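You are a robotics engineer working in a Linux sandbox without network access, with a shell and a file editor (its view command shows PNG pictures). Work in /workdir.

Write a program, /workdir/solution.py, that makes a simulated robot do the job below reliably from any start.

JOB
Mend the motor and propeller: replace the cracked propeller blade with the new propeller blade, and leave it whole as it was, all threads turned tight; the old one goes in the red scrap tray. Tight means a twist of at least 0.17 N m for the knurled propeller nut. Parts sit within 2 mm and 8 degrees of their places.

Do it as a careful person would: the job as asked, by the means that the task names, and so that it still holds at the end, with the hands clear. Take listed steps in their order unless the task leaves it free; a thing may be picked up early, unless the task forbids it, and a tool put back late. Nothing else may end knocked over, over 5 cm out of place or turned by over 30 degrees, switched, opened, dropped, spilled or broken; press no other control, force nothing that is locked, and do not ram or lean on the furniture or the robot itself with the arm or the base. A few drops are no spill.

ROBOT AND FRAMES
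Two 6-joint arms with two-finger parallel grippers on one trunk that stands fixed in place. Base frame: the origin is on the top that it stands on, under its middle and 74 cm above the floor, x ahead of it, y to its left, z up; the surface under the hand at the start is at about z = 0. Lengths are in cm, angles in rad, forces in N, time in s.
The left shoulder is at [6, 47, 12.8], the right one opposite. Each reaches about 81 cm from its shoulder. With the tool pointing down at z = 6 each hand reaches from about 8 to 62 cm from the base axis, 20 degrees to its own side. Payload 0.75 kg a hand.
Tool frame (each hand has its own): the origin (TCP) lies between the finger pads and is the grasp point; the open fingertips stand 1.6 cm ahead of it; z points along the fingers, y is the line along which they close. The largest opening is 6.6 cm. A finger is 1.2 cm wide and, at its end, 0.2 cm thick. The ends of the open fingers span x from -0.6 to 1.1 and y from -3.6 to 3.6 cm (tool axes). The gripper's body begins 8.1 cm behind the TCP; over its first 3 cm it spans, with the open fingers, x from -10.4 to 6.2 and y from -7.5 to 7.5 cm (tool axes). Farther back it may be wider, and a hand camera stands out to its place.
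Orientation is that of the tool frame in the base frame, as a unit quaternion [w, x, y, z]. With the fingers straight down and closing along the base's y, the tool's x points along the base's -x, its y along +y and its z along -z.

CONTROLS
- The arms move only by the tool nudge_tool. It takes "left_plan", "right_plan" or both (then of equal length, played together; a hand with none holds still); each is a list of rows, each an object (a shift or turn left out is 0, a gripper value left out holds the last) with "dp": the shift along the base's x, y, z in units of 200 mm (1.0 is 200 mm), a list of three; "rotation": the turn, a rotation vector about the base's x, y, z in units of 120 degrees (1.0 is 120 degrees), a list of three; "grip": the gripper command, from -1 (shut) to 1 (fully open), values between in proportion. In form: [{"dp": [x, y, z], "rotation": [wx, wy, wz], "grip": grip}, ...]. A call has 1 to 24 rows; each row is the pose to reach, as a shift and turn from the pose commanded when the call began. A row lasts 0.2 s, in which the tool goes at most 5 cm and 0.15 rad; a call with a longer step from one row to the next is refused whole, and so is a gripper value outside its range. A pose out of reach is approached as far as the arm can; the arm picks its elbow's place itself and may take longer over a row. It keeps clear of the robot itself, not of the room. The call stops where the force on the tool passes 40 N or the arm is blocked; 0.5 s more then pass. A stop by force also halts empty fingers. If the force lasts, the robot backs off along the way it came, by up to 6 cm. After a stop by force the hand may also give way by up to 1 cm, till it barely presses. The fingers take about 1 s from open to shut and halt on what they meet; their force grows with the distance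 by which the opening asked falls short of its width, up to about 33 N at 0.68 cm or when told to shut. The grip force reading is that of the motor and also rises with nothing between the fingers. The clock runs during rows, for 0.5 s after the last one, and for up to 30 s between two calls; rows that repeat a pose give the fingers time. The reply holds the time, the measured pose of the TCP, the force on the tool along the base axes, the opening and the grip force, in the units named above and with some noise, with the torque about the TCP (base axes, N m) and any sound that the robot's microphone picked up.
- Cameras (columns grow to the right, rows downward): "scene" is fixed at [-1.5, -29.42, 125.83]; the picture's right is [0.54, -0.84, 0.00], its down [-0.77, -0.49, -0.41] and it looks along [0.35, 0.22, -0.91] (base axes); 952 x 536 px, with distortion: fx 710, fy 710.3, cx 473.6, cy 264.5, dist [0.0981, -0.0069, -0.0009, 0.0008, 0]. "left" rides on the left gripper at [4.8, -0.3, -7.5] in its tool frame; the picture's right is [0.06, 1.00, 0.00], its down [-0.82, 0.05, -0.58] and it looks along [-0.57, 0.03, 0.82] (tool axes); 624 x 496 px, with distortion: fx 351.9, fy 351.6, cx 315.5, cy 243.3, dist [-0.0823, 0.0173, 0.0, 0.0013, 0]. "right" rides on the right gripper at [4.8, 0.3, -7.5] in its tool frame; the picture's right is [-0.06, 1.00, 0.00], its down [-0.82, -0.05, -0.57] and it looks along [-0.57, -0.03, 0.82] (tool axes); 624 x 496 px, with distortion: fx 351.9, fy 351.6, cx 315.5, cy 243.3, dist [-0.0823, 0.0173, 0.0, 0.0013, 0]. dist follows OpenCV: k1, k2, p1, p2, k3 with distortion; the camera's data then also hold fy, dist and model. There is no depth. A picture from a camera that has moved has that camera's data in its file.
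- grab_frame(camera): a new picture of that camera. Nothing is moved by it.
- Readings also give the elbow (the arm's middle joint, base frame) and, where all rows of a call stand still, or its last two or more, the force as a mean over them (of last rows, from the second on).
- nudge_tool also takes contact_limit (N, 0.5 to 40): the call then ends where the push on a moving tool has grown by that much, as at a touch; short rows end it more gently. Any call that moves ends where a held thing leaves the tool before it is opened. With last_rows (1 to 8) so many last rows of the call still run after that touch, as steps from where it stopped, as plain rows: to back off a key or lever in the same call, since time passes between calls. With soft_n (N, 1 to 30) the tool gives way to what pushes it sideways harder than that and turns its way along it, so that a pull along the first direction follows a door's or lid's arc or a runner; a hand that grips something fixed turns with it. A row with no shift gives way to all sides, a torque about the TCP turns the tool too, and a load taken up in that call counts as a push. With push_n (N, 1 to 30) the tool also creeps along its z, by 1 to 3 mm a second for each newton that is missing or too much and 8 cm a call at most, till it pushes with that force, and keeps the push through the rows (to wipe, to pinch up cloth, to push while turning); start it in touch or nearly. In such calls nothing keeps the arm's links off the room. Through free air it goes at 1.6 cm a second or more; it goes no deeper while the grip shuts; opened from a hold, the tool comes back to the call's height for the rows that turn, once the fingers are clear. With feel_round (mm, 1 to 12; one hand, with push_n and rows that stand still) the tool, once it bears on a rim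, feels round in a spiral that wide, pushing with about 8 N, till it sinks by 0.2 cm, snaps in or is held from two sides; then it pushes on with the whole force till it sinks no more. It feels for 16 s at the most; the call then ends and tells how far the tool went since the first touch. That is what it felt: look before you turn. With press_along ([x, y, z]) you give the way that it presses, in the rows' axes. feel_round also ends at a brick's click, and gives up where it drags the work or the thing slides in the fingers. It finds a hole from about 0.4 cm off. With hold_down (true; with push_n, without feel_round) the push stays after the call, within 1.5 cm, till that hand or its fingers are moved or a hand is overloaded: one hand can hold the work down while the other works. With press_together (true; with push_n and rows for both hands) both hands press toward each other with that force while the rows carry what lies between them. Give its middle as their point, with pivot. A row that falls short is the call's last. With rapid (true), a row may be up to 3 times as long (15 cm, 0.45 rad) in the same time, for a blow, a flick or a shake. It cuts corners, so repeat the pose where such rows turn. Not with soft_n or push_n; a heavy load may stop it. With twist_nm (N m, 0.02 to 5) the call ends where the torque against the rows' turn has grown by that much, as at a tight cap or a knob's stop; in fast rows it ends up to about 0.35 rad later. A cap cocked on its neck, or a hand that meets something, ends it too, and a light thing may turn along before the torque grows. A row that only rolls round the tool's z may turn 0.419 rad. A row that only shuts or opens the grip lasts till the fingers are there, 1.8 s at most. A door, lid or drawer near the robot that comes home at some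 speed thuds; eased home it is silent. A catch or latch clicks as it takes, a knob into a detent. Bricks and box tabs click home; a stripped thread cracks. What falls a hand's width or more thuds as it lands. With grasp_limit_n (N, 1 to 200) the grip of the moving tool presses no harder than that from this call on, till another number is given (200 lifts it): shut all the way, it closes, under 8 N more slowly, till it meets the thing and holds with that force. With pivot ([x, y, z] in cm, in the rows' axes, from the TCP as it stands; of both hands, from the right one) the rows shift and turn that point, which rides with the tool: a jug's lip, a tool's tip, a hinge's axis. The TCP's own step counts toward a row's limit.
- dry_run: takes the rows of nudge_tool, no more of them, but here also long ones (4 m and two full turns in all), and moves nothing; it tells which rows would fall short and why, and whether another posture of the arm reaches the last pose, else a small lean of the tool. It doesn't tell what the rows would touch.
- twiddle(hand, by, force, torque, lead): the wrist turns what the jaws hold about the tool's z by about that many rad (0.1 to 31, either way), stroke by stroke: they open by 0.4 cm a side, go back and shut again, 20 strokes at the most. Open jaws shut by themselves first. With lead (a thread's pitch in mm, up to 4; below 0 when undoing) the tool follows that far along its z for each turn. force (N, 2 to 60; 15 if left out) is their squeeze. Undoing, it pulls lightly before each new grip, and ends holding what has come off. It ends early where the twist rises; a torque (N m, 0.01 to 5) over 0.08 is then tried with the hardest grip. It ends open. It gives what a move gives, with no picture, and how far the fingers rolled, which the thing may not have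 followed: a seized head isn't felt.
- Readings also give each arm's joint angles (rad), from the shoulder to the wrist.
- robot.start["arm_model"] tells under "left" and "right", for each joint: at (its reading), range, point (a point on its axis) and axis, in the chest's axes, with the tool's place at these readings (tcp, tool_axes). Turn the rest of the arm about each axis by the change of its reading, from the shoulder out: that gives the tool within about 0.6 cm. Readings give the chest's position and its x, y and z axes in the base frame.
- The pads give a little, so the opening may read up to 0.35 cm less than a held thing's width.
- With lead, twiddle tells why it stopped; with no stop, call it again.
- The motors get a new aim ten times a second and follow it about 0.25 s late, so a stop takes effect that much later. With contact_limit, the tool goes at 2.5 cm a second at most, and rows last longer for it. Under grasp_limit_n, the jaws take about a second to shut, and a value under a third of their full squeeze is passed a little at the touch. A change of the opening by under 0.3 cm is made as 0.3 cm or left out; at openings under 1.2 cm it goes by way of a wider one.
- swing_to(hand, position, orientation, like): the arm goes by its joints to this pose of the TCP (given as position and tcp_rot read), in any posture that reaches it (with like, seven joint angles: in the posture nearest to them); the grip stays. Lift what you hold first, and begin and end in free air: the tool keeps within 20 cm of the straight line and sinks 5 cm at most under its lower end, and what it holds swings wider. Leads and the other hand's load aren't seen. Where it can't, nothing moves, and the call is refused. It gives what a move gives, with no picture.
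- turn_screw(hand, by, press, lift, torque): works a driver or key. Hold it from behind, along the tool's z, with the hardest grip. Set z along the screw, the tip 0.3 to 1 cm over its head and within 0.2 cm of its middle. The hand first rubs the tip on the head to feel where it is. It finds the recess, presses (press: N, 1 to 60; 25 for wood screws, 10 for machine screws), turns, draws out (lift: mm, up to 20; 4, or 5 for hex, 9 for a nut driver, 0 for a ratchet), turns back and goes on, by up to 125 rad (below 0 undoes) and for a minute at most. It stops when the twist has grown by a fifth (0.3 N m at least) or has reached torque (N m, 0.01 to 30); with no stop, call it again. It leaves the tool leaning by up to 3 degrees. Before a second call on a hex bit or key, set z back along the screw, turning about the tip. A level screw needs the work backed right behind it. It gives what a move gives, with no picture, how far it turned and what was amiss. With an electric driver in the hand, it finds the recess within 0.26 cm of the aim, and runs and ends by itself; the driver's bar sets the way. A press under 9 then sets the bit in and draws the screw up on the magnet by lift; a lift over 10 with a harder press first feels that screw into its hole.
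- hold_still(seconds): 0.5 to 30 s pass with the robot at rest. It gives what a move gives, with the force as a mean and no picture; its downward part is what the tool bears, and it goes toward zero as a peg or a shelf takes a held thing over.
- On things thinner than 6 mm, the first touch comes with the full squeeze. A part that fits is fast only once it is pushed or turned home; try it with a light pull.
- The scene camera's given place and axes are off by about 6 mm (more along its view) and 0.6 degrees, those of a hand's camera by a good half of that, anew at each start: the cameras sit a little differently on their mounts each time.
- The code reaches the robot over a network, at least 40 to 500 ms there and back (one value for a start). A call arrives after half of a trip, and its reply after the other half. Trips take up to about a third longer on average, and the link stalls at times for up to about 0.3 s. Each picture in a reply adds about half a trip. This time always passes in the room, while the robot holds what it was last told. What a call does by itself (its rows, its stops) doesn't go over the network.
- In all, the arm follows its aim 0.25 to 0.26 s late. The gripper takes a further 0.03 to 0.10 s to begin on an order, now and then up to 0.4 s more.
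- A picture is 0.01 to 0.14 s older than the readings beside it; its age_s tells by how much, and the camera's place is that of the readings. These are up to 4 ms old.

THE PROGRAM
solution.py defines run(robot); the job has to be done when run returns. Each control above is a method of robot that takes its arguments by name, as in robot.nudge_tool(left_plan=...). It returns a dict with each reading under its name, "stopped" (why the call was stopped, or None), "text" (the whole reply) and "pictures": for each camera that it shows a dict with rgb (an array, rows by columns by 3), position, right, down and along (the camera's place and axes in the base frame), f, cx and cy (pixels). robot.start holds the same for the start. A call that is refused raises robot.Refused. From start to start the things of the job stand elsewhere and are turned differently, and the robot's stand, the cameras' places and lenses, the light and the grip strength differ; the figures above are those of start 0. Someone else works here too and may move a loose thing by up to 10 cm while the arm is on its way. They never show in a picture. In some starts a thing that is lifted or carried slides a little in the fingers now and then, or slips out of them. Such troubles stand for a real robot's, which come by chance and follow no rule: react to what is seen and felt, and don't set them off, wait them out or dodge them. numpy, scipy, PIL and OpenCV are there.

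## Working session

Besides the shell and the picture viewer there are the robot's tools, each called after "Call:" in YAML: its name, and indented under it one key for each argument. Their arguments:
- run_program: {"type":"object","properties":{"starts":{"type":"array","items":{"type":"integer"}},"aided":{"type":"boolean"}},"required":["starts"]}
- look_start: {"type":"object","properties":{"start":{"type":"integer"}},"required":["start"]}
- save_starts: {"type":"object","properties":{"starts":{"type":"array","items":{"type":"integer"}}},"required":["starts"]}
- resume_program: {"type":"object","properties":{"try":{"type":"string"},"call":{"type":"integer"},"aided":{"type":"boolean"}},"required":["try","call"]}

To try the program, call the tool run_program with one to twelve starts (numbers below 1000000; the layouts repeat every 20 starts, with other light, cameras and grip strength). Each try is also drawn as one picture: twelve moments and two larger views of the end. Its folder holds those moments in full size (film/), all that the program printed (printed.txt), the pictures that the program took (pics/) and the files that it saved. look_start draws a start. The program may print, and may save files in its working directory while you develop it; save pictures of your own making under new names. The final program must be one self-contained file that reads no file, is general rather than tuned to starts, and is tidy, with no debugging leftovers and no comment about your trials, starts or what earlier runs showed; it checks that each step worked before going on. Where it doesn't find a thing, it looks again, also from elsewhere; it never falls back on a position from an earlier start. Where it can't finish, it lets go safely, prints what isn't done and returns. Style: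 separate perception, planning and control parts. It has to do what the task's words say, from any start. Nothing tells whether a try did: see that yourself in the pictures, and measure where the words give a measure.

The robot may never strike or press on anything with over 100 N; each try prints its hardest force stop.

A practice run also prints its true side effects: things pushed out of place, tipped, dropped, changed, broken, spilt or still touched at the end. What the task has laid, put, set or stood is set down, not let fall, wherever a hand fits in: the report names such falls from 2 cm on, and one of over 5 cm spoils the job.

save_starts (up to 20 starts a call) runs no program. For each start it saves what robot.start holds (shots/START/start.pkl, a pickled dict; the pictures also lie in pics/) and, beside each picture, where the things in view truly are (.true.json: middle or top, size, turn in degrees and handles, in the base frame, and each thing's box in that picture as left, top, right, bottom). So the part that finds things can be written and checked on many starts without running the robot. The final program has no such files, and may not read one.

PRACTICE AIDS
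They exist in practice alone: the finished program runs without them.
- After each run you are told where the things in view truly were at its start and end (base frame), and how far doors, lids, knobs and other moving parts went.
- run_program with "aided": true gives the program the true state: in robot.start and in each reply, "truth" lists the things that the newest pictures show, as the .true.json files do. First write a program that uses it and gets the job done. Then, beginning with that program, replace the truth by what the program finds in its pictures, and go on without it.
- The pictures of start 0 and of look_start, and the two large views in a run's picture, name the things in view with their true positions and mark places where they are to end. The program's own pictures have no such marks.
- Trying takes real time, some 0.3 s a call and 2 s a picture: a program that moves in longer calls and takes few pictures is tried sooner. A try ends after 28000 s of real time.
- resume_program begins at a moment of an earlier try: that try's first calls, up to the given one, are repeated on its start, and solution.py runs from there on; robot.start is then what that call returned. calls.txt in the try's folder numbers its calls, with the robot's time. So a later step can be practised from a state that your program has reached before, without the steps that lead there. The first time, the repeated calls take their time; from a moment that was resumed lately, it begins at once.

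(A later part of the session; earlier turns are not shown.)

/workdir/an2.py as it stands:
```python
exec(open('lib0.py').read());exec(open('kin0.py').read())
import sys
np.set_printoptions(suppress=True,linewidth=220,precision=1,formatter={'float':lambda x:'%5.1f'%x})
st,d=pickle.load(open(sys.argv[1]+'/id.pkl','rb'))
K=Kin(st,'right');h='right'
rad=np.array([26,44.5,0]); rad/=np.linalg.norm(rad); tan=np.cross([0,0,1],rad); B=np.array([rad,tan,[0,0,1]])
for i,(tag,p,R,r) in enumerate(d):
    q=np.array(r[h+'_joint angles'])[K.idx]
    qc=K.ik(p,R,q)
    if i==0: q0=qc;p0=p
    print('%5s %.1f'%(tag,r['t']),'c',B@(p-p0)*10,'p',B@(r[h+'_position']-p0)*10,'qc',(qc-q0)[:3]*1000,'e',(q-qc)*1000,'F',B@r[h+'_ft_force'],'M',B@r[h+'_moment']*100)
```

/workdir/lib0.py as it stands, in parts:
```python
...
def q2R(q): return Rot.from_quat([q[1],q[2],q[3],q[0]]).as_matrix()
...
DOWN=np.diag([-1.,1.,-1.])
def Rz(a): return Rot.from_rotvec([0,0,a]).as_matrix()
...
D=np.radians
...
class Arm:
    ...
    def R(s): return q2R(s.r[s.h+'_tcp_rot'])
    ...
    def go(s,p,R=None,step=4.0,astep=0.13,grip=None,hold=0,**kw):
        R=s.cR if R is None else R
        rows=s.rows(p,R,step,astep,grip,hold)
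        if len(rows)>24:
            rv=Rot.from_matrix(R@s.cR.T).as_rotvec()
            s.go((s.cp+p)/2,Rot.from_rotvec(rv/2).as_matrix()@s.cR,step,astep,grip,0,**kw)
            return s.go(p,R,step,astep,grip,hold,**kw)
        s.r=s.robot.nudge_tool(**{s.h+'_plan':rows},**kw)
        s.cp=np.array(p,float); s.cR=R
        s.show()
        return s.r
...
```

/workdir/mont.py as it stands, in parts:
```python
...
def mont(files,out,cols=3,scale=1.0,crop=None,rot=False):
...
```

Call:
run_program:
  starts: [0]
  aided: true

```text
start 0: the program ran to its end; ended at 78 s after 91 calls; force stops 0; side effects: none; picture: runs/005_start0/film.png
truly, at the start (base frame, cm): black cross mount middle [33.0, -1.5, 4.8], turned -90.0 degrees; red motor bell middle [33.0, -1.5, 8.8], turned -90.0 degrees; silver drive collar middle [33.0, -1.5, 8.2], turned -90.0 degrees; grey propeller hub middle [33.0, -1.5, 9.2], turned 180.0 degrees; propeller blade middle [41.5, 16.4, 1.5], turned -90.0 degrees; propeller blade middle [36.1, -6.8, 9.3], turned -60.0 degrees; propeller blade middle [36.1, 3.8, 9.3], turned 60.0 degrees; blue hub plate middle [33.0, -1.5, 10.1], turned -90.0 degrees; white spinner back plate middle [33.0, -1.5, 10.9], turned -90.0 degrees; orange spinner middle [33.0, -1.5, 13.3], turned -90.0 degrees; cracked propeller blade middle [26.9, -1.5, 9.3], turned -180.0 degrees; red scrap tray top [45.5, -20.5, 1.6], turned 90.0 degrees; motor stand middle [33.0, -1.5, 3.0], turned -90.0 degrees; red scrap tray middle [45.5, -20.5, 2.3], turned -90.0 degrees; motor building board middle [37.0, -1.5, 0.6], turned -90.0 degrees; blue club t-shirt middle [30.0, -48.2, 5.3], its own corners (two of the hem, then the upper outer ends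) [[42.1, -46.1, 5.5], [41.7, -52.6, 5.0], [33.0, -55.3, 5.1], [33.5, -41.0, 5.3]], the middle of its top edge [42.6, -48.2, 4.9], 27% lying open
truly, at the end (base frame, cm): black cross mount middle [33.0, -1.5, 4.8], turned -90.0 degrees; red motor bell middle [33.0, -1.5, 8.8], turned -90.0 degrees; silver drive collar middle [33.0, -1.5, 8.2], turned -90.0 degrees; grey propeller hub middle [33.0, -1.5, 9.2], turned 180.0 degrees; propeller blade middle [41.5, 16.4, 1.5], turned -90.0 degrees; propeller blade middle [36.1, -6.8, 9.3], turned -60.0 degrees; propeller blade middle [36.1, 3.8, 9.3], turned 60.0 degrees; white spinner back plate middle [33.0, -1.5, 10.9], turned -90.0 degrees; orange spinner middle [33.0, -1.5, 13.3], turned -90.0 degrees; cracked propeller blade middle [26.9, -1.5, 9.3], turned -180.0 degrees; red scrap tray top [45.5, -20.5, 1.6], turned 90.0 degrees; motor stand middle [33.0, -1.5, 3.0], turned -90.0 degrees; motor building board middle [37.0, -1.5, 0.6], turned -90.0 degrees; red scrap tray middle [45.5, -20.5, 2.3], turned -90.0 degrees; motor leaflet middle [66.6, 1.0, 13.3], turned -89.0 degrees
```

```bash
cd /workdir; python3 an2.py runs/005_start0
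```

```text
   go 4.8 c [  0.0   0.0   0.0] p [ -2.3  -1.6  -1.9] qc [  0.0   0.0   0.0] e [ -4.2   0.5   4.4   3.0   8.7  -3.2] F [-11.1   0.4  -4.0] M [  0.1  -8.1   5.0]
 zero 5.6 c [  0.0   0.0   0.0] p [ -0.9  -1.2  -1.8] qc [  0.0  -0.0   0.0] e [ -4.2   7.5  -5.6   3.0  11.7  -3.2] F [-11.5  -0.8  -4.6] M [ -2.9 -16.8   4.0]
 zero 6.3 c [  0.0   0.0   0.0] p [ -0.8  -1.2  -1.8] qc [  0.0  -0.0   0.0] e [ -4.2   7.5  -5.6   3.0  11.7  -3.2] F [-11.5   0.3  -4.4] M [  3.0 -19.1   2.0]
 zero 7.1 c [  0.0   0.0   0.0] p [ -0.7  -1.1  -1.7] qc [  0.0  -0.0   0.0] e [ -4.2   7.5  -5.6   3.0  11.7  -3.2] F [ -9.8  -0.6  -3.7] M [  0.7 -11.2   6.0]
 zero 7.8 c [  0.0   0.0   0.0] p [ -0.6  -1.1  -1.7] qc [  0.0  -0.0   0.0] e [ -4.2   7.5  -7.6   3.0  13.7  -3.2] F [-10.5  -0.7  -3.0] M [ -0.9 -14.4   4.0]
 zero 8.6 c [  0.0   0.0   0.0] p [ -0.6  -0.9  -1.7] qc [  0.0  -0.0   0.0] e [ -4.2   7.5  -7.6   3.0  13.7  -3.2] F [ -8.7  -0.8  -2.9] M [  1.6 -10.7   3.0]
 zero 9.3 c [  0.0   0.0   0.0] p [ -0.5  -0.9  -1.7] qc [  0.0  -0.0   0.0] e [ -4.2   7.5  -7.6   3.0  13.7  -3.2] F [ -8.7  -0.2  -2.6] M [ -1.9 -12.7   3.0]
 zero 10.1 c [  0.0   0.0   0.0] p [ -0.5  -0.9  -1.7] qc [  0.0  -0.0   0.0] e [ -4.2   7.5  -7.6   3.0  13.7  -3.2] F [ -8.6  -0.5  -2.9] M [ -0.5 -13.0   2.0]
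 zero 10.8 c [  0.0   0.0   0.0] p [ -0.6  -0.9  -1.7] qc [  0.0  -0.0   0.0] e [ -4.2   8.5  -9.6   3.0  13.7  -3.2] F [ -7.2   0.6  -2.6] M [  0.9 -13.4   1.0]
 hold 11.9 c [  0.0   0.0   0.0] p [ -0.6  -0.8  -1.7] qc [  0.0  -0.0   0.0] e [ -4.2   8.5  -9.6   3.0  13.7  -3.2] F [ -7.2  -0.3  -2.6] M [  0.7 -11.2   6.0]
 hold 12.9 c [  0.0   0.0   0.0] p [ -0.5  -0.7  -1.8] qc [  0.0  -0.0   0.0] e [ -4.2   8.5  -9.6   3.0  13.7  -3.2] F [ -6.8   0.1  -2.3] M [  2.7  -6.5   0.0]
 hold 13.9 c [  0.0   0.0   0.0] p [ -0.5  -0.7  -1.8] qc [  0.0  -0.0   0.0] e [ -4.2   8.5  -9.6   3.0  13.7  -3.2] F [ -6.0  -0.5  -1.4] M [  1.2 -12.0   4.0]
 hold 15.0 c [  0.0   0.0   0.0] p [ -0.4  -0.7  -1.9] qc [  0.0  -0.0   0.0] e [ -2.2   8.5  -9.6   3.0  13.7  -3.2] F [ -6.3   0.1  -1.3] M [ -1.4 -13.5   3.0]
zero8 17.3 c [  0.0   0.0   0.0] p [ -0.4  -0.6  -2.0] qc [  0.0  -0.0   0.0] e [ -2.2  10.5 -10.6   3.0  13.7  -3.2] F [ -5.9   1.9  -1.1] M [ -4.0  -7.0   3.0]
zero8 19.7 c [  0.0   0.0   0.0] p [ -0.3  -0.4  -2.2] qc [  0.0  -0.0   0.0] e [ -2.2  10.5 -10.6   3.0  13.7  -3.2] F [ -4.3   0.4  -0.3] M [  0.9  -7.6   4.0]
zero8 22.0 c [  0.0   0.0   0.0] p [ -0.3  -0.4  -2.3] qc [  0.0  -0.0   0.0] e [ -2.2  10.5 -10.6   3.0  13.7  -3.2] F [ -4.0  -0.7   0.1] M [ -2.7  -7.3   2.0]
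zero8 24.4 c [  0.0   0.0   0.0] p [ -0.2  -0.4  -2.5] qc [  0.0  -0.0   0.0] e [ -2.2  12.5 -10.6   3.0  15.7  -3.2] F [ -3.1  -0.5  -1.3] M [ -0.7  -2.7   5.0]
  z-1 25.2 c [  0.0   0.0  -1.0] p [ -0.3  -0.3  -2.5] qc [ -0.0  -0.9   5.0] e [ -2.2  13.5 -15.6   3.0  19.8  -3.2] F [ -3.5   0.4  -1.2] M [  3.4  -3.8   3.0]
  z-1 25.9 c [  0.0   0.0  -2.0] p [ -0.3  -0.3  -3.0] qc [ -0.0  -1.8   9.9] e [ -2.2  14.4 -20.5   3.0  21.8  -3.2] F [  4.3  -0.4   3.2] M [ -0.7  17.0   1.0]
  z-1 26.7 c [  0.0   0.0  -3.0] p [  0.0  -0.2  -5.4] qc [ -0.0  -2.7  14.8] e [ -2.2  15.2 -17.4   3.0  18.8  -3.2] F [  4.6  -0.9   1.4] M [ -1.0  15.6   0.0]
  z-1 27.4 c [  0.0   0.0  -4.0] p [  0.2  -0.3  -5.6] qc [ -0.0  -3.5  19.6] e [ -2.2  16.0 -22.2   3.0  20.8  -3.2] F [  4.2  -0.3   2.4] M [  2.9  16.8   1.0]
  z-1 28.2 c [  0.0   0.0  -5.0] p [  0.4  -0.1  -7.2] qc [ -0.0  -4.3  24.4] e [ -2.2  16.9 -20.9   3.0  21.8  -3.2] F [  4.8   0.7   3.2] M [ -2.5  18.2   4.0]
  z-1 28.9 c [  0.0   0.0  -6.0] p [  0.5  -0.1  -7.6] qc [ -0.0  -5.1  29.1] e [ -2.2  17.6 -24.7   3.0  23.7  -3.2] F [  4.4  -0.1   4.0] M [ -1.9  15.1   1.0]
  z-1 29.7 c [  0.0   0.0  -7.0] p [ -0.3  -0.2 -12.0] qc [ -0.0  -5.8  33.8] e [ -2.2  18.4 -15.3   3.0  18.6  -3.2] F [  5.9  -0.6   2.6] M [  0.7  16.6   4.0]
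  z-1 30.4 c [  0.0   0.0  -8.0] p [  0.1  -0.2 -12.2] qc [ -0.0  -6.6  38.4] e [ -2.2  19.1 -20.0   3.0  20.5  -1.2] F [  4.7  -0.1   3.3] M [  0.3  15.3   3.0]
  z-1 31.2 c [  0.0   0.0  -9.0] p [  0.2  -0.1 -13.6] qc [ -0.0  -7.3  43.0] e [ -2.2  19.8 -18.5   3.0  19.4  -1.2] F [  5.3   0.1   3.2] M [  1.2  15.8   3.0]
  z-1 31.9 c [  0.0   0.0 -10.0] p [ -0.1  -0.2 -16.5] qc [ -0.0  -8.0  47.5] e [ -2.2  20.5 -13.1   3.0  18.3  -1.2] F [  6.8   0.3   3.4] M [  0.7  16.6  -3.0]
  z-1 32.7 c [  0.0   0.0 -11.0] p [ -0.2  -0.2 -16.8] qc [ -0.0  -8.6  52.0] e [ -2.2  21.1 -15.6   3.0  22.1  -1.2] F [  3.9  -0.1   1.8] M [  0.9  14.4  -3.0]
  z-1 33.4 c [  0.0   0.0 -12.0] p [  0.1  -0.1 -17.8] qc [ -0.0  -9.2  56.4] e [ -2.2  21.8 -17.0   3.0  21.9  -1.2] F [  7.6   0.4   3.1] M [ -0.9  13.4   4.0]
   z1 34.2 c [  0.0   0.0 -11.0] p [ -0.1  -0.1 -17.9] qc [ -0.0  -8.6  52.0] e [ -2.2  21.1 -12.6   3.0  17.1  -1.2] F [  6.4   0.6   2.3] M [  1.2  15.8   2.0]
   z1 34.9 c [  0.0   0.0 -10.0] p [ -0.4  -0.0 -17.9] qc [ -0.0  -8.0  47.5] e [ -2.2  20.5  -8.1   3.0  16.3  -1.2] F [ -4.1  -0.1  -3.8] M [  0.3 -18.4   5.0]
   z1 35.7 c [  0.0   0.0  -9.0] p [ -1.1   0.2 -17.8] qc [ -0.0  -7.3  43.0] e [ -2.2  19.8  -3.5   3.0  14.4  -1.2] F [ -5.8   0.3  -4.0] M [ -2.1 -16.3   1.0]
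   z1 36.4 c [  0.0   0.0  -8.0] p [ -0.8  -0.0 -13.7] qc [ -0.0  -6.6  38.4] e [ -2.2  19.1 -13.0   3.0  19.5  -1.2] F [ -9.5  -0.4  -3.4] M [ -0.3 -15.3   0.0]
   z1 37.1 c [  0.0   0.0  -7.0] p [ -0.7  -0.0 -12.3] qc [ -0.0  -5.8  33.8] e [ -2.2  18.4 -13.3   3.0  20.6  -1.2] F [ -9.3  -0.1  -4.7] M [  0.7 -11.2   0.0]
   z1 37.9 c [  0.0   0.0  -6.0] p [ -0.5  -0.1 -11.5] qc [ -0.0  -5.1  29.1] e [ -2.2  17.6 -10.7   3.0  18.7  -1.2] F [ -8.4   0.2  -3.3] M [  4.0 -12.7   0.0]
   z1 38.6 c [  0.0   0.0  -5.0] p [ -0.3  -0.1 -10.6] qc [ -0.0  -4.3  24.4] e [ -2.2  16.9 -10.9   3.0  15.8  -1.2] F [ -9.5   0.4  -3.2] M [ -1.0 -12.2   0.0]
   z1 39.4 c [  0.0   0.0  -4.0] p [ -0.7  -0.0  -8.5] qc [ -0.0  -3.5  19.6] e [ -2.2  16.0 -13.2   3.0  17.8  -1.2] F [ -9.2   0.2  -3.6] M [ -0.3 -15.3   3.0]
   z1 40.1 c [  0.0   0.0  -3.0] p [ -0.5   0.1  -5.8] qc [ -0.0  -2.7  14.8] e [ -2.2  15.2 -17.4   3.0  20.8  -1.2] F [-10.0  -0.2  -3.3] M [ -1.2 -15.8   1.0]
   z1 40.9 c [  0.0   0.0  -2.0] p [ -0.4  -0.0  -5.5] qc [ -0.0  -1.8   9.9] e [ -2.2  14.4 -12.5   3.0  17.8  -1.2] F [ -4.9  -0.3  -2.1] M [  0.5 -14.8   0.0]
   z1 41.6 c [  0.0   0.0  -1.0] p [ -0.6   0.0  -5.5] qc [ -0.0  -0.9   5.0] e [ -2.2  13.5  -7.6   3.0  13.8  -1.2] F [ -0.4   0.2  -0.5] M [ -2.7 -13.2   2.0]
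   z1 42.4 c [  0.0   0.0   0.0] p [ -1.3  -0.0  -5.4] qc [  0.0  -0.0   0.0] e [ -2.2  12.5  -3.6   3.0  13.7  -1.2] F [ -8.3  -0.5  -4.0] M [  1.5 -16.5   2.0]
rad-1 43.1 c [ -1.0  -0.0   0.0] p [ -1.6  -0.0  -5.3] qc [  0.0  -5.6   9.8] e [ -2.2  18.2 -13.4   3.0  19.9  -1.2] F [ -6.3  -0.2  -3.1] M [  0.9 -13.4  -2.0]
rad-1 43.9 c [ -2.0  -0.0   0.0] p [ -1.8  -0.0  -7.0] qc [  0.0 -11.2  19.4] e [ -2.2  23.7 -18.0   3.0  22.0  -1.2] F [  7.8   0.0   3.6] M [  0.7  16.6   0.0]
rad-1 44.6 c [ -3.0  -0.0   0.0] p [ -2.2   0.1  -9.2] qc [  0.0 -16.7  28.9] e [ -2.2  29.2 -20.5   3.0  22.0  -1.2] F [  9.2  -0.2   3.2] M [  0.5  13.0   1.0]
rad-1 45.4 c [ -4.0  -0.0   0.0] p [ -3.5  -0.2 -13.5] qc [  0.0 -22.1  38.3] e [ -2.2  34.6 -13.8   3.0  18.9  -1.2] F [ 12.0  -1.1   2.9] M [  2.1  16.3   3.0]
rad-1 46.1 c [ -5.0  -0.0   0.0] p [ -4.2  -0.0 -16.3] qc [  0.0 -27.4  47.5] e [ -2.2  40.0 -13.1   3.0  17.8  -1.2] F [ 12.9  -0.3   3.8] M [ -0.5  14.8  -2.0]
rad-1 46.9 c [ -6.0  -0.0   0.0] p [ -4.8  -0.1 -17.7] qc [  0.0 -32.7  56.6] e [ -2.2  43.3 -13.1   3.0  18.6  -1.2] F [ 13.5  -0.5   3.3] M [  1.6   9.1   2.0]
rad-1 47.6 c [ -7.0  -0.0   0.0] p [ -5.4  -0.1 -17.0] qc [  0.0 -38.0  65.5] e [ -2.2  45.5 -19.1   3.0  20.3  -1.2] F [ 13.2   0.3   4.3] M [ -1.4  14.3   0.0]
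rad-1 48.3 c [ -8.0  -0.0   0.0] p [ -6.1   0.1 -16.5] qc [  0.0 -43.1  74.4] e [ -2.2  44.7 -21.0   3.0  22.0  -1.2] F [ 14.3  -0.3   2.8] M [  3.4  10.1   1.0]
rad-1 49.1 c [ -9.0  -0.0   0.0] p [ -7.9  -0.2 -16.6] qc [  0.0 -48.3  83.1] e [ -2.2  42.8 -17.7   3.0  20.6  -1.2] F [ 13.5  -0.5   3.6] M [  1.0  12.2  -1.0]
rad-1 49.8 c [-10.0  -0.0   0.0] p [ -9.0  -0.0 -16.7] qc [  0.0 -53.3  91.8] e [ -2.2  40.9 -13.3   3.0  19.2  -1.2] F [ 13.8   0.2   3.6] M [  0.9  14.4   0.0]
rad-1 50.6 c [-11.0  -0.0   0.0] p [ -9.9  -0.0 -16.6] qc [  0.0 -58.4 100.3] e [ -2.2  40.9 -13.9   3.0  18.7  -1.2] F [ 13.7   0.9   3.0] M [ -0.7  11.2   0.0]
rad-1 51.3 c [-12.0  -0.0   0.0] p [ -9.9  -0.0 -16.5] qc [  0.0 -63.3 108.7] e [ -2.2  45.9 -22.3   3.0  22.1  -1.2] F [ 12.2   0.3   2.3] M [  2.6  15.4   0.0]
 rad1 52.1 c [-11.0  -0.0   0.0] p [-10.1   0.0 -16.4] qc [  0.0 -58.4 100.3] e [ -2.2  40.9 -13.9   3.0  18.7  -1.2] F [ 11.8   0.3   2.7] M [  2.6  15.4  -1.0]
 rad1 52.8 c [-10.0  -0.0   0.0] p [-10.1   0.0 -16.2] qc [  0.0 -53.3  91.8] e [ -2.2  33.9  -5.3   3.0  15.2  -1.2] F [ -1.5  -0.1  -3.5] M [  4.2  -9.1  -3.0]
 rad1 53.6 c [ -9.0  -0.0   0.0] p [ -8.9   0.1 -13.8] qc [  0.0 -48.3  83.1] e [ -2.2  28.8  -3.7   3.0  11.6  -1.2] F [ -4.2   0.6  -2.6] M [ -1.0 -12.2   0.0]
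 rad1 54.3 c [ -8.0  -0.0   0.0] p [ -8.9   0.1 -13.5] qc [  0.0 -43.1  74.4] e [ -2.2  23.7   5.0   3.0  10.0  -1.2] F [ -0.7   0.4  -2.2] M [ -2.0 -10.4   0.0]
 rad1 55.1 c [ -7.0  -0.0   0.0] p [ -8.8  -0.0 -12.1] qc [  0.0 -38.0  65.5] e [ -2.2  18.5   8.9   3.0   8.3  -1.2] F [ -4.4  -0.5  -4.2] M [ -2.4 -17.6  -1.0]
 rad1 55.8 c [ -6.0  -0.0   0.0] p [ -8.3   0.4  -9.9] qc [  0.0 -32.7  56.6] e [ -2.2  13.3  10.9   3.0   7.6  -1.2] F [ -5.7   0.3  -3.8] M [  2.2 -13.7   1.0]
 rad1 56.6 c [ -5.0  -0.0   0.0] p [ -7.1   0.0  -3.9] qc [  0.0 -27.4  47.5] e [ -0.2   8.0  -1.1   3.0  14.8  -1.2] F [ -9.2  -0.4  -3.5] M [  2.5 -18.2   3.0]
 rad1 57.3 c [ -4.0  -0.0   0.0] p [ -6.5   0.2  -1.8] qc [  0.0 -22.1  38.3] e [ -0.2   2.6   1.2   3.0  13.9  -1.2] F [-10.9   0.1  -4.2] M [  2.5 -18.2   4.0]
 rad1 58.1 c [ -3.0  -0.0   0.0] p [ -5.2   0.2  -0.2] qc [  0.0 -16.7  28.9] e [ -0.2   1.2  -1.5   3.0  14.0  -1.2] F [-10.9   0.8  -5.2] M [ -0.2 -17.5   3.0]
 rad1 58.8 c [ -2.0  -0.0   0.0] p [ -3.7   0.4   0.5] qc [  0.0 -11.2  19.4] e [ -0.2   4.7  -8.0   3.0  18.0  -1.2] F [-11.2   0.4  -4.5] M [  2.7 -20.4  -1.0]
 rad1 59.6 c [ -1.0  -0.0   0.0] p [ -2.8   0.2  -0.5] qc [  0.0  -5.6   9.8] e [ -0.2   4.2  -5.4   3.0  15.9  -1.2] F [-12.0   0.1  -3.4] M [ -1.5 -11.3   3.0]
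 rad1 60.3 c [  0.0   0.0   0.0] p [ -2.2   0.2  -0.6] qc [  0.0  -0.0   0.0] e [ -0.2   0.5   1.4   3.0  11.7  -1.2] F [-12.4  -0.4  -5.1] M [  0.5 -14.8   3.0]
tan-1 61.0 c [  0.0  -1.0   0.0] p [ -2.0   0.3  -0.6] qc [ -1.9   0.0  -0.0] e [  1.7   1.5  -0.6   3.0  11.7   0.7] F [-12.0  -0.1  -4.4] M [ -3.2 -12.3  -1.0]
tan-1 61.8 c [  0.0  -2.0   0.0] p [ -1.9  -0.7  -0.6] qc [ -3.9   0.0  -0.0] e [  1.7   1.5  -0.5   3.0  11.7   2.7] F [ -8.9   0.4  -3.2] M [  0.4  -6.7  -3.0]
tan-1 62.5 c [  0.0  -3.0   0.0] p [ -2.0  -1.5  -1.0] qc [ -5.8   0.0  -0.1] e [  1.6   1.5  -0.5   3.0  13.7   2.6] F [ -8.3  -0.5  -2.8] M [  1.1  -9.8  -1.0]
tan-1 63.4 c [  0.0  -4.0   0.0] p [ -1.5  -3.1  -0.6] qc [ -7.8   0.1  -0.1] e [  0.5   5.5  -5.4   3.0  15.7   1.6] F [ -5.8   1.0  -2.2] M [  4.4  -5.5  -4.0]
tan-1 64.1 c [  0.0  -5.0   0.0] p [ -1.5  -4.1  -0.8] qc [ -9.7   0.1  -0.2] e [  0.5   5.4  -7.3   3.0  15.6   1.5] F [ -9.3   0.6  -2.0] M [ -0.6 -10.8  -2.0]
tan-1 64.9 c [  0.0  -6.0   0.0] p [ -1.5  -4.2  -0.8] qc [-11.6   0.2  -0.3] e [  2.4   5.3  -7.2   3.0  15.6   3.4] F [ -7.4  -0.5  -2.7] M [  1.3  -6.2  -1.0]
tan-1 65.6 c [  0.0  -7.0   0.0] p [ -1.4  -6.0  -0.8] qc [-13.6   0.3  -0.5] e [  1.4   5.3  -7.1   3.0  15.5   2.4] F [ -3.1   0.5  -0.3] M [  0.0   0.0   0.0]
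tan-1 66.4 c [  0.0  -8.0   0.0] p [ -1.3  -7.1  -0.8] qc [-15.5   0.3  -0.6] e [ -0.7   5.2  -7.0   3.0  15.5   2.3] F [ -8.3   0.1  -2.4] M [ -0.9  -6.3  -1.0]
tan-1 67.1 c [  0.0  -9.0   0.0] p [ -0.3  -7.8  -1.3] qc [-17.4   0.4  -0.8] e [  1.2  12.1 -16.8   3.0  18.4   2.2] F [-12.2   0.6  -5.1] M [  2.2 -13.7   0.0]
tan-1 67.9 c [  0.0 -10.0   0.0] p [ -0.3  -9.0  -1.2] qc [-19.4   0.5  -0.9] e [  0.2  12.0 -16.6   3.0  20.3   2.2] F [-11.1   0.2  -3.9] M [  1.7 -18.7  -2.0]
tan-1 68.6 c [  0.0 -11.0   0.0] p [ -0.5  -9.7  -1.3] qc [-21.3   0.7  -1.1] e [  2.1  11.9 -16.4   3.0  20.2   3.1] F [  1.2   0.9   1.2] M [ -1.3   6.2  -3.0]
tan-1 69.4 c [  0.0 -12.0   0.0] p [ -0.4 -10.6  -1.5] qc [-23.3   0.8  -1.4] e [  2.0  13.8 -16.2   3.0  20.2   3.1] F [  1.6   0.7   2.3] M [ -0.1   8.1  -1.0]
 tan1 70.1 c [  0.0 -11.0   0.0] p [ -0.5 -10.7  -1.7] qc [-21.3   0.7  -1.1] e [  0.1  13.9 -16.4   3.0  20.2   1.1] F [  2.8  -0.2   1.9] M [ -1.1   9.8  -1.0]
 tan1 70.9 c [  0.0 -10.0   0.0] p [ -0.5 -10.7  -1.8] qc [-19.4   0.5  -0.9] e [ -1.8  14.0 -16.6   3.0  20.3  -0.8] F [ -0.8   0.4   0.6] M [  2.8   5.1   1.0]
 tan1 71.6 c [  0.0  -9.0   0.0] p [ -0.5 -10.6  -1.9] qc [-17.4   0.4  -0.8] e [ -3.8  14.1 -16.8   3.0  20.4  -2.8] F [ -0.8  -0.0   1.0] M [  1.1   4.1   3.0]
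 tan1 72.3 c [  0.0  -8.0   0.0] p [ -0.5 -10.0  -2.1] qc [-15.5   0.3  -0.6] e [ -5.7  14.2 -16.0   3.0  20.5  -2.7] F [  0.0  -0.2   0.4] M [ -0.5   0.9   4.0]
 tan1 73.1 c [  0.0  -7.0   0.0] p [ -0.6  -9.5  -2.1] qc [-13.6   0.3  -0.5] e [ -5.6  14.3 -16.1   3.0  20.5  -4.6] F [ -0.4   0.2   1.2] M [ -3.4   3.8   2.0]
 tan1 73.8 c [  0.0  -6.0   0.0] p [ -0.6  -8.0  -2.1] qc [-11.6   0.2  -0.3] e [ -5.6  14.3 -16.2   3.0  20.6  -3.6] F [ -4.4  -0.5  -0.9] M [  2.9  -2.9   1.0]
 tan1 74.6 c [  0.0  -5.0   0.0] p [ -0.5  -6.4  -2.1] qc [ -9.7   0.1  -0.2] e [ -4.5  14.4 -16.3   3.0  20.6  -1.5] F [ -4.4  -0.5  -1.7] M [ -0.1  -5.8   4.0]
 tan1 75.3 c [  0.0  -4.0   0.0] p [ -0.4  -6.4  -2.1] qc [ -7.8   0.1  -0.1] e [ -6.5  14.5 -16.4   3.0  20.7  -3.4] F [ -4.1  -0.3  -0.7] M [ -1.4  -5.5   3.0]
 tan1 76.1 c [  0.0  -3.0   0.0] p [ -0.3  -5.8  -2.3] qc [ -5.8   0.0  -0.1] e [ -6.4  14.5 -16.5   3.0  20.7  -4.4] F [  0.3  -0.4   1.0] M [ -0.1   2.2  -1.0]
 tan1 76.8 c [  0.0  -2.0   0.0] p [ -0.8  -3.2  -2.6] qc [ -3.9   0.0  -0.0] e [ -3.3  14.5 -14.5   3.0  20.7  -2.3] F [  4.7  -0.3   3.5] M [  0.3  15.3   3.0]
 tan1 77.6 c [  0.0  -1.0   0.0] p [ -0.7  -2.6  -2.9] qc [ -1.9   0.0  -0.0] e [ -3.3  14.5 -14.6   3.0  20.7  -2.3] F [ -0.8  -0.6   0.4] M [  0.9   0.5   3.0]
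 tan1 78.3 c [  0.0   0.0   0.0] p [ -0.6  -1.6  -2.8] qc [  0.0  -0.0   0.0] e [ -4.2  14.5 -14.6   3.0  20.7  -3.2] F [ -0.6  -0.4  -0.4] M [ -1.7  -1.0   2.0]
```

```bash
cd /workdir; python3 - <<'EOF'
import pickle,cv2
from mont import mont
ims=[]
for s in (0,2):
    st,d=pickle.load(open(f'runs/004_start{s}/id.pkl','rb'))
    pics=[r['pic'] for _,_,_,r in d if 'pic' in r]
    print(len(pics))
    ims+=[pics[i]['rgb'][...,::-1] for i in (0,-8,-1)]
mont(ims,'tmp/m.png',3,1.0,rot=True)
EOF
```

```text
35
35
```

View /workdir/tmp/m.png

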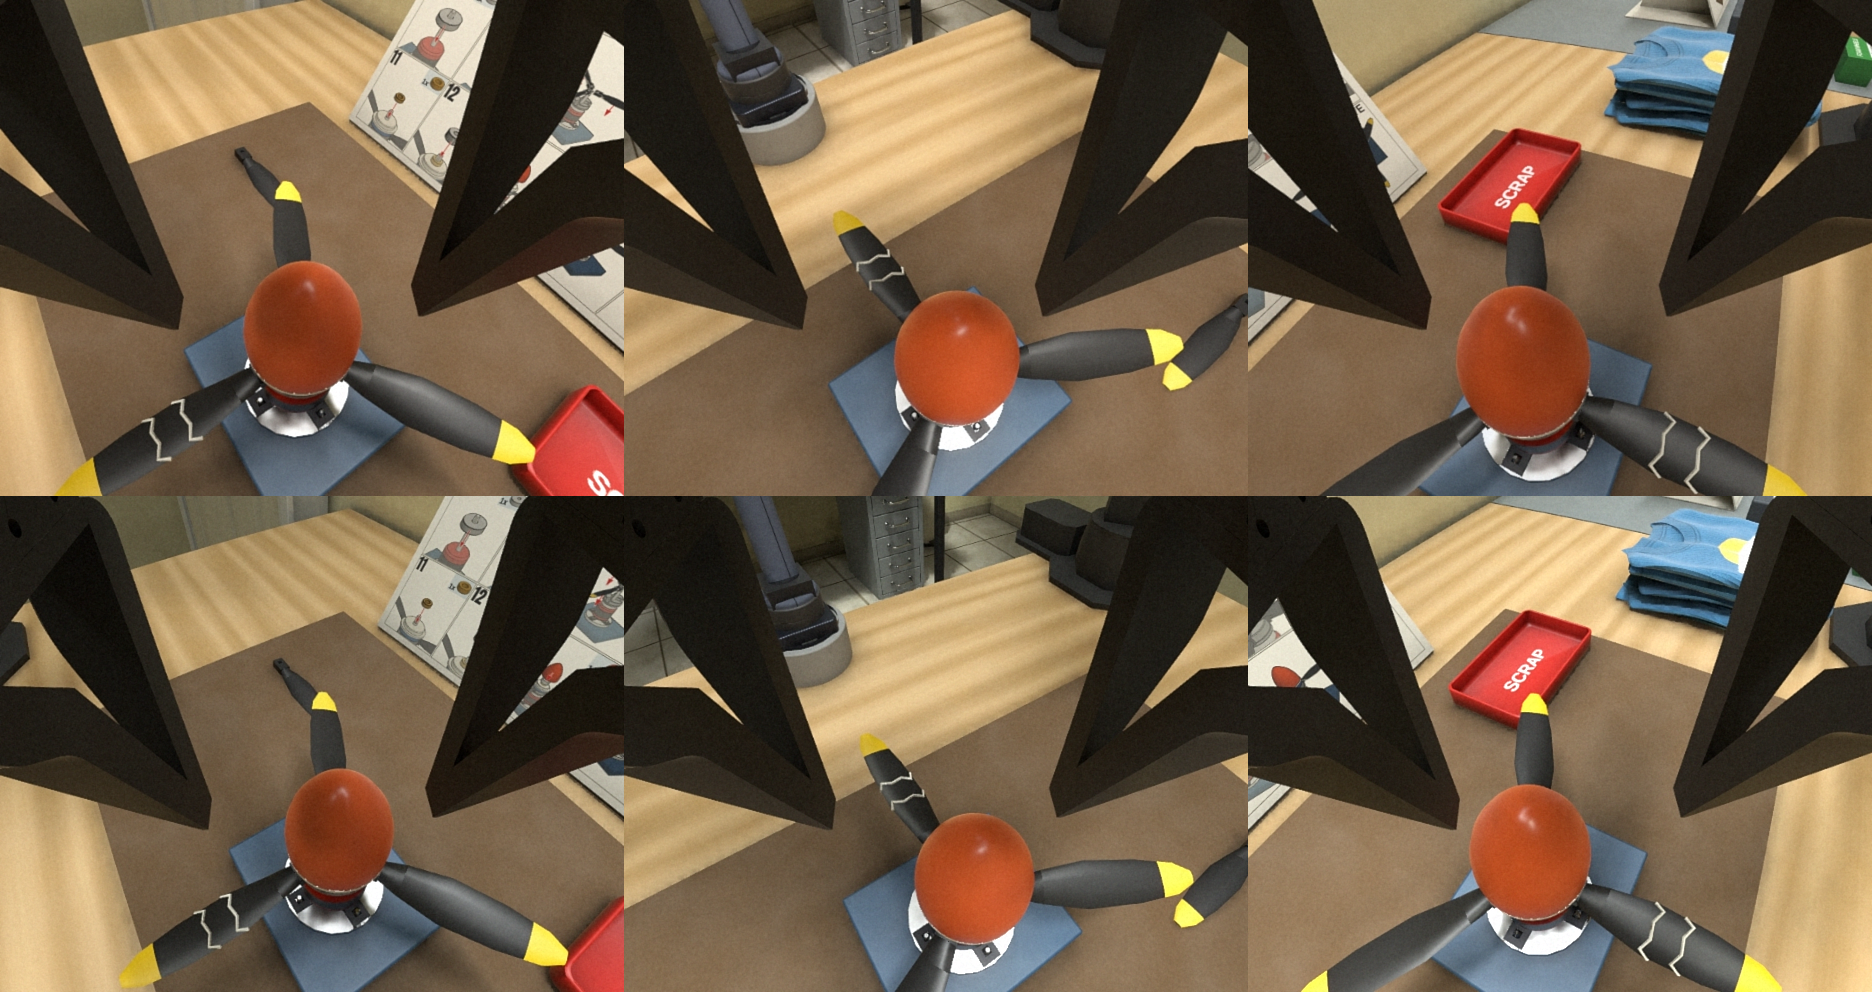

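```bash
cd /workdir; python3 - <<'EOF'
exec(open('lib0.py').read())
from mont import mont
np.set_printoptions(suppress=True,linewidth=220,precision=3)
ims=[]
for s in range(20):
    d=pickle.load(open(f'shots/{s}/start.pkl','rb'))
    out=[]
    for h in ('left','right'):
        p=d['pictures'][h]; R=q2R(d[h+'_tcp_rot'])
        out+=[R.T@(p['position']-d[h+'_position']),R.T@p['along'],(R.T@p['right'])[0]]
    print(s,*out)
    ims.append(d['pictures']['right']['rgb'][...,::-1])
mont(ims,'tmp/m.png',5,0.6,rot=True)
EOF
```

```text
0 [ 4.795 -0.276 -7.416] [-0.574  0.033  0.818] 0.05973969757542367 [ 4.82   0.219 -7.524] [-0.573 -0.037  0.819] -0.06005790968898027
1 [ 4.898 -0.326 -7.345] [-0.574  0.035  0.818] 0.06004652904578008 [ 4.789  0.399 -7.534] [-0.573 -0.033  0.819] -0.06170223455307438
2 [ 4.844 -0.33  -7.464] [-0.574  0.036  0.818] 0.06003191117030958 [ 4.725  0.33  -7.505] [-0.573 -0.034  0.819] -0.06021996150096247
3 [ 4.815 -0.281 -7.425] [-0.574  0.035  0.818] 0.06073737411816469 [ 4.879  0.29  -7.494] [-0.575 -0.036  0.817] -0.05944431693754107
4 [ 4.855 -0.296 -7.424] [-0.576  0.035  0.817] 0.058940392426657495 [ 4.71   0.305 -7.496] [-0.576 -0.034  0.816] -0.059833357032361666
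5 [ 4.785 -0.315 -7.445] [-0.575  0.035  0.817] 0.060032575892419664 [ 4.808  0.349 -7.475] [-0.575 -0.037  0.817] -0.06133567873717177
6 [ 4.774 -0.31  -7.434] [-0.573  0.035  0.819] 0.0588285280582705 [ 4.85   0.314 -7.515] [-0.575 -0.036  0.818] -0.060944095547986986
7 [ 4.76  -0.305 -7.446] [-0.575  0.035  0.817] 0.058254207377497515 [ 4.864  0.319 -7.514] [-0.575 -0.037  0.818] -0.062427657680900306
8 [ 4.785 -0.326 -7.425] [-0.572  0.034  0.819] 0.059532584892113674 [ 4.755  0.35  -7.525] [-0.573 -0.035  0.819] -0.06013076303092422
9 [ 4.779 -0.27  -7.446] [-0.573  0.035  0.819] 0.06084732989151576 [ 4.755  0.355 -7.506] [-0.573 -0.034  0.819] -0.05932958559408981
10 [ 4.785 -0.296 -7.435] [-0.574  0.033  0.819] 0.0603187709617873 [ 4.864  0.369 -7.514] [-0.573 -0.037  0.819] -0.0606349030925196
11 [ 4.77  -0.286 -7.447] [-0.574  0.034  0.818] 0.05955019353742008 [ 4.855  0.229 -7.533] [-0.574 -0.034  0.818] -0.05902011307706001
12 [ 4.809 -0.28  -7.434] [-0.574  0.034  0.818] 0.05992588214588919 [ 4.76   0.25  -7.474] [-0.574 -0.037  0.818] -0.05916136443633804
13 [ 4.795 -0.281 -7.414] [-0.573  0.036  0.819] 0.0620307288317792 [ 4.715  0.249 -7.515] [-0.574 -0.035  0.818] -0.05945367694556829
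14 [ 4.824 -0.325 -7.425] [-0.573  0.035  0.819] 0.060631320903768375 [ 4.72   0.299 -7.525] [-0.574 -0.034  0.818] -0.060523459425838956
15 [ 4.825 -0.26  -7.444] [-0.574  0.036  0.818] 0.05983676828079298 [ 4.734  0.259 -7.514] [-0.574 -0.034  0.818] -0.06121014690573976
16 [ 4.778 -0.305 -7.447] [-0.573  0.035  0.818] 0.0622402636218101 [ 4.799  0.369 -7.524] [-0.574 -0.035  0.818] -0.059216283258051575
17 [ 4.815 -0.306 -7.425] [-0.574  0.033  0.818] 0.05852359719769528 [ 4.75   0.38  -7.536] [-0.576 -0.036  0.817] -0.060247732872548074
18 [ 4.815 -0.296 -7.405] [-0.574  0.035  0.818] 0.059636179969881034 [ 4.709  0.334 -7.505] [-0.573 -0.036  0.819] -0.06062964242929685
19 [ 4.795 -0.295 -7.465] [-0.573  0.036  0.818] 0.06113615897059501 [ 4.799  0.364 -7.516] [-0.574 -0.033  0.818] -0.058430956099843806
```

View /workdir/tmp/m.png

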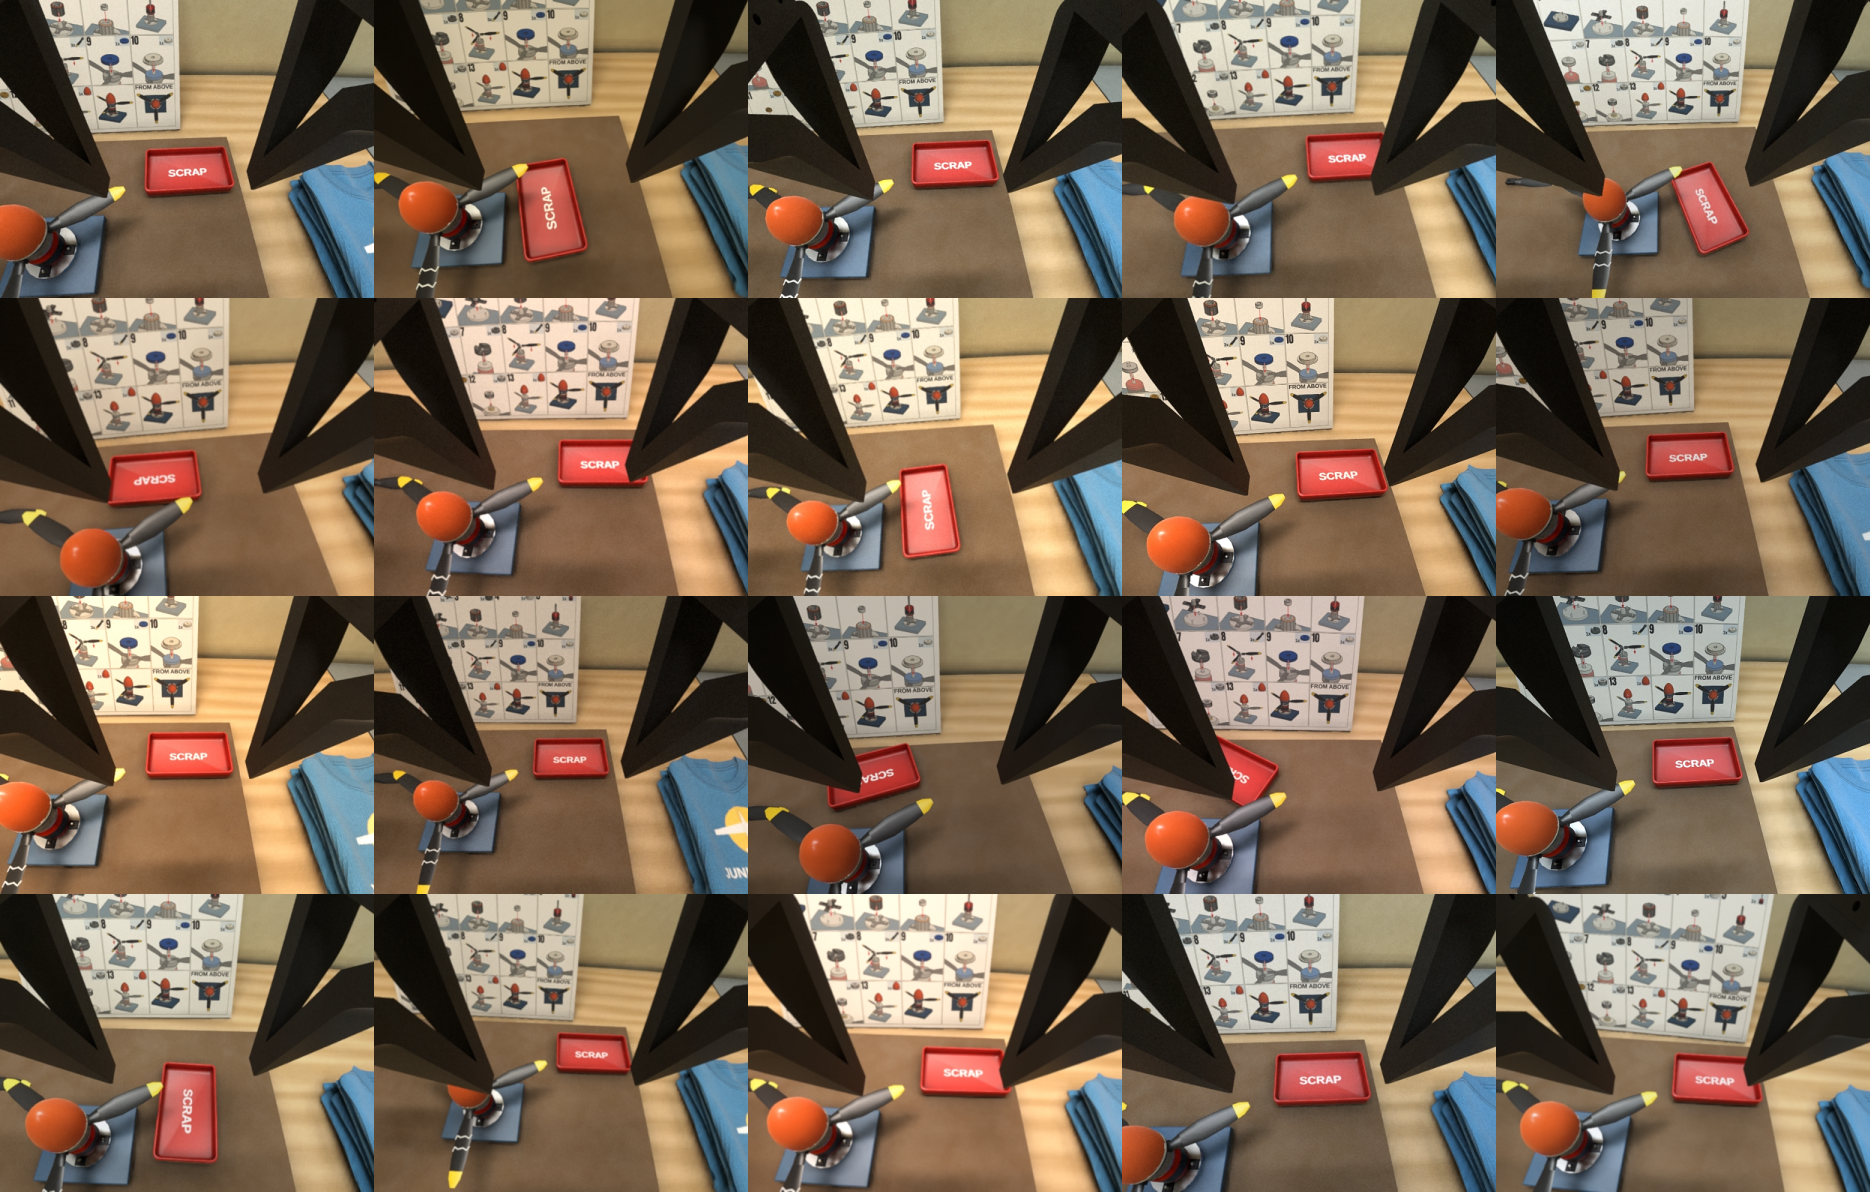

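```bash
cd /workdir; cat > body.py <<'EOF'
def run(robot):
    L=Arm(robot,'left'); R=Arm(robot,'right')
    L.go([30,34,24],Rz(D(30))@DOWN); R.go([38,-26,24],DOWN)
    data=[]
    for g in (1,0.5,0,-0.5,-1,1):
        rows=[{'grip':g}]*4
        r=robot.nudge_tool(left_plan=rows,right_plan=rows)
        for h in ('left','right'):
            data.append((h,g,r[h+'_gripper_width'],r[h+'_position'],r[h+'_tcp_rot'],robot.grab_frame(camera=h)['pictures'][h]))
    pickle.dump(data,open('fing.pkl','wb'))
EOF
cat lib0.py kin0.py body.py | sed 's/^        s.show()/        pass/' > solution.py
```

```text
(no output)
```

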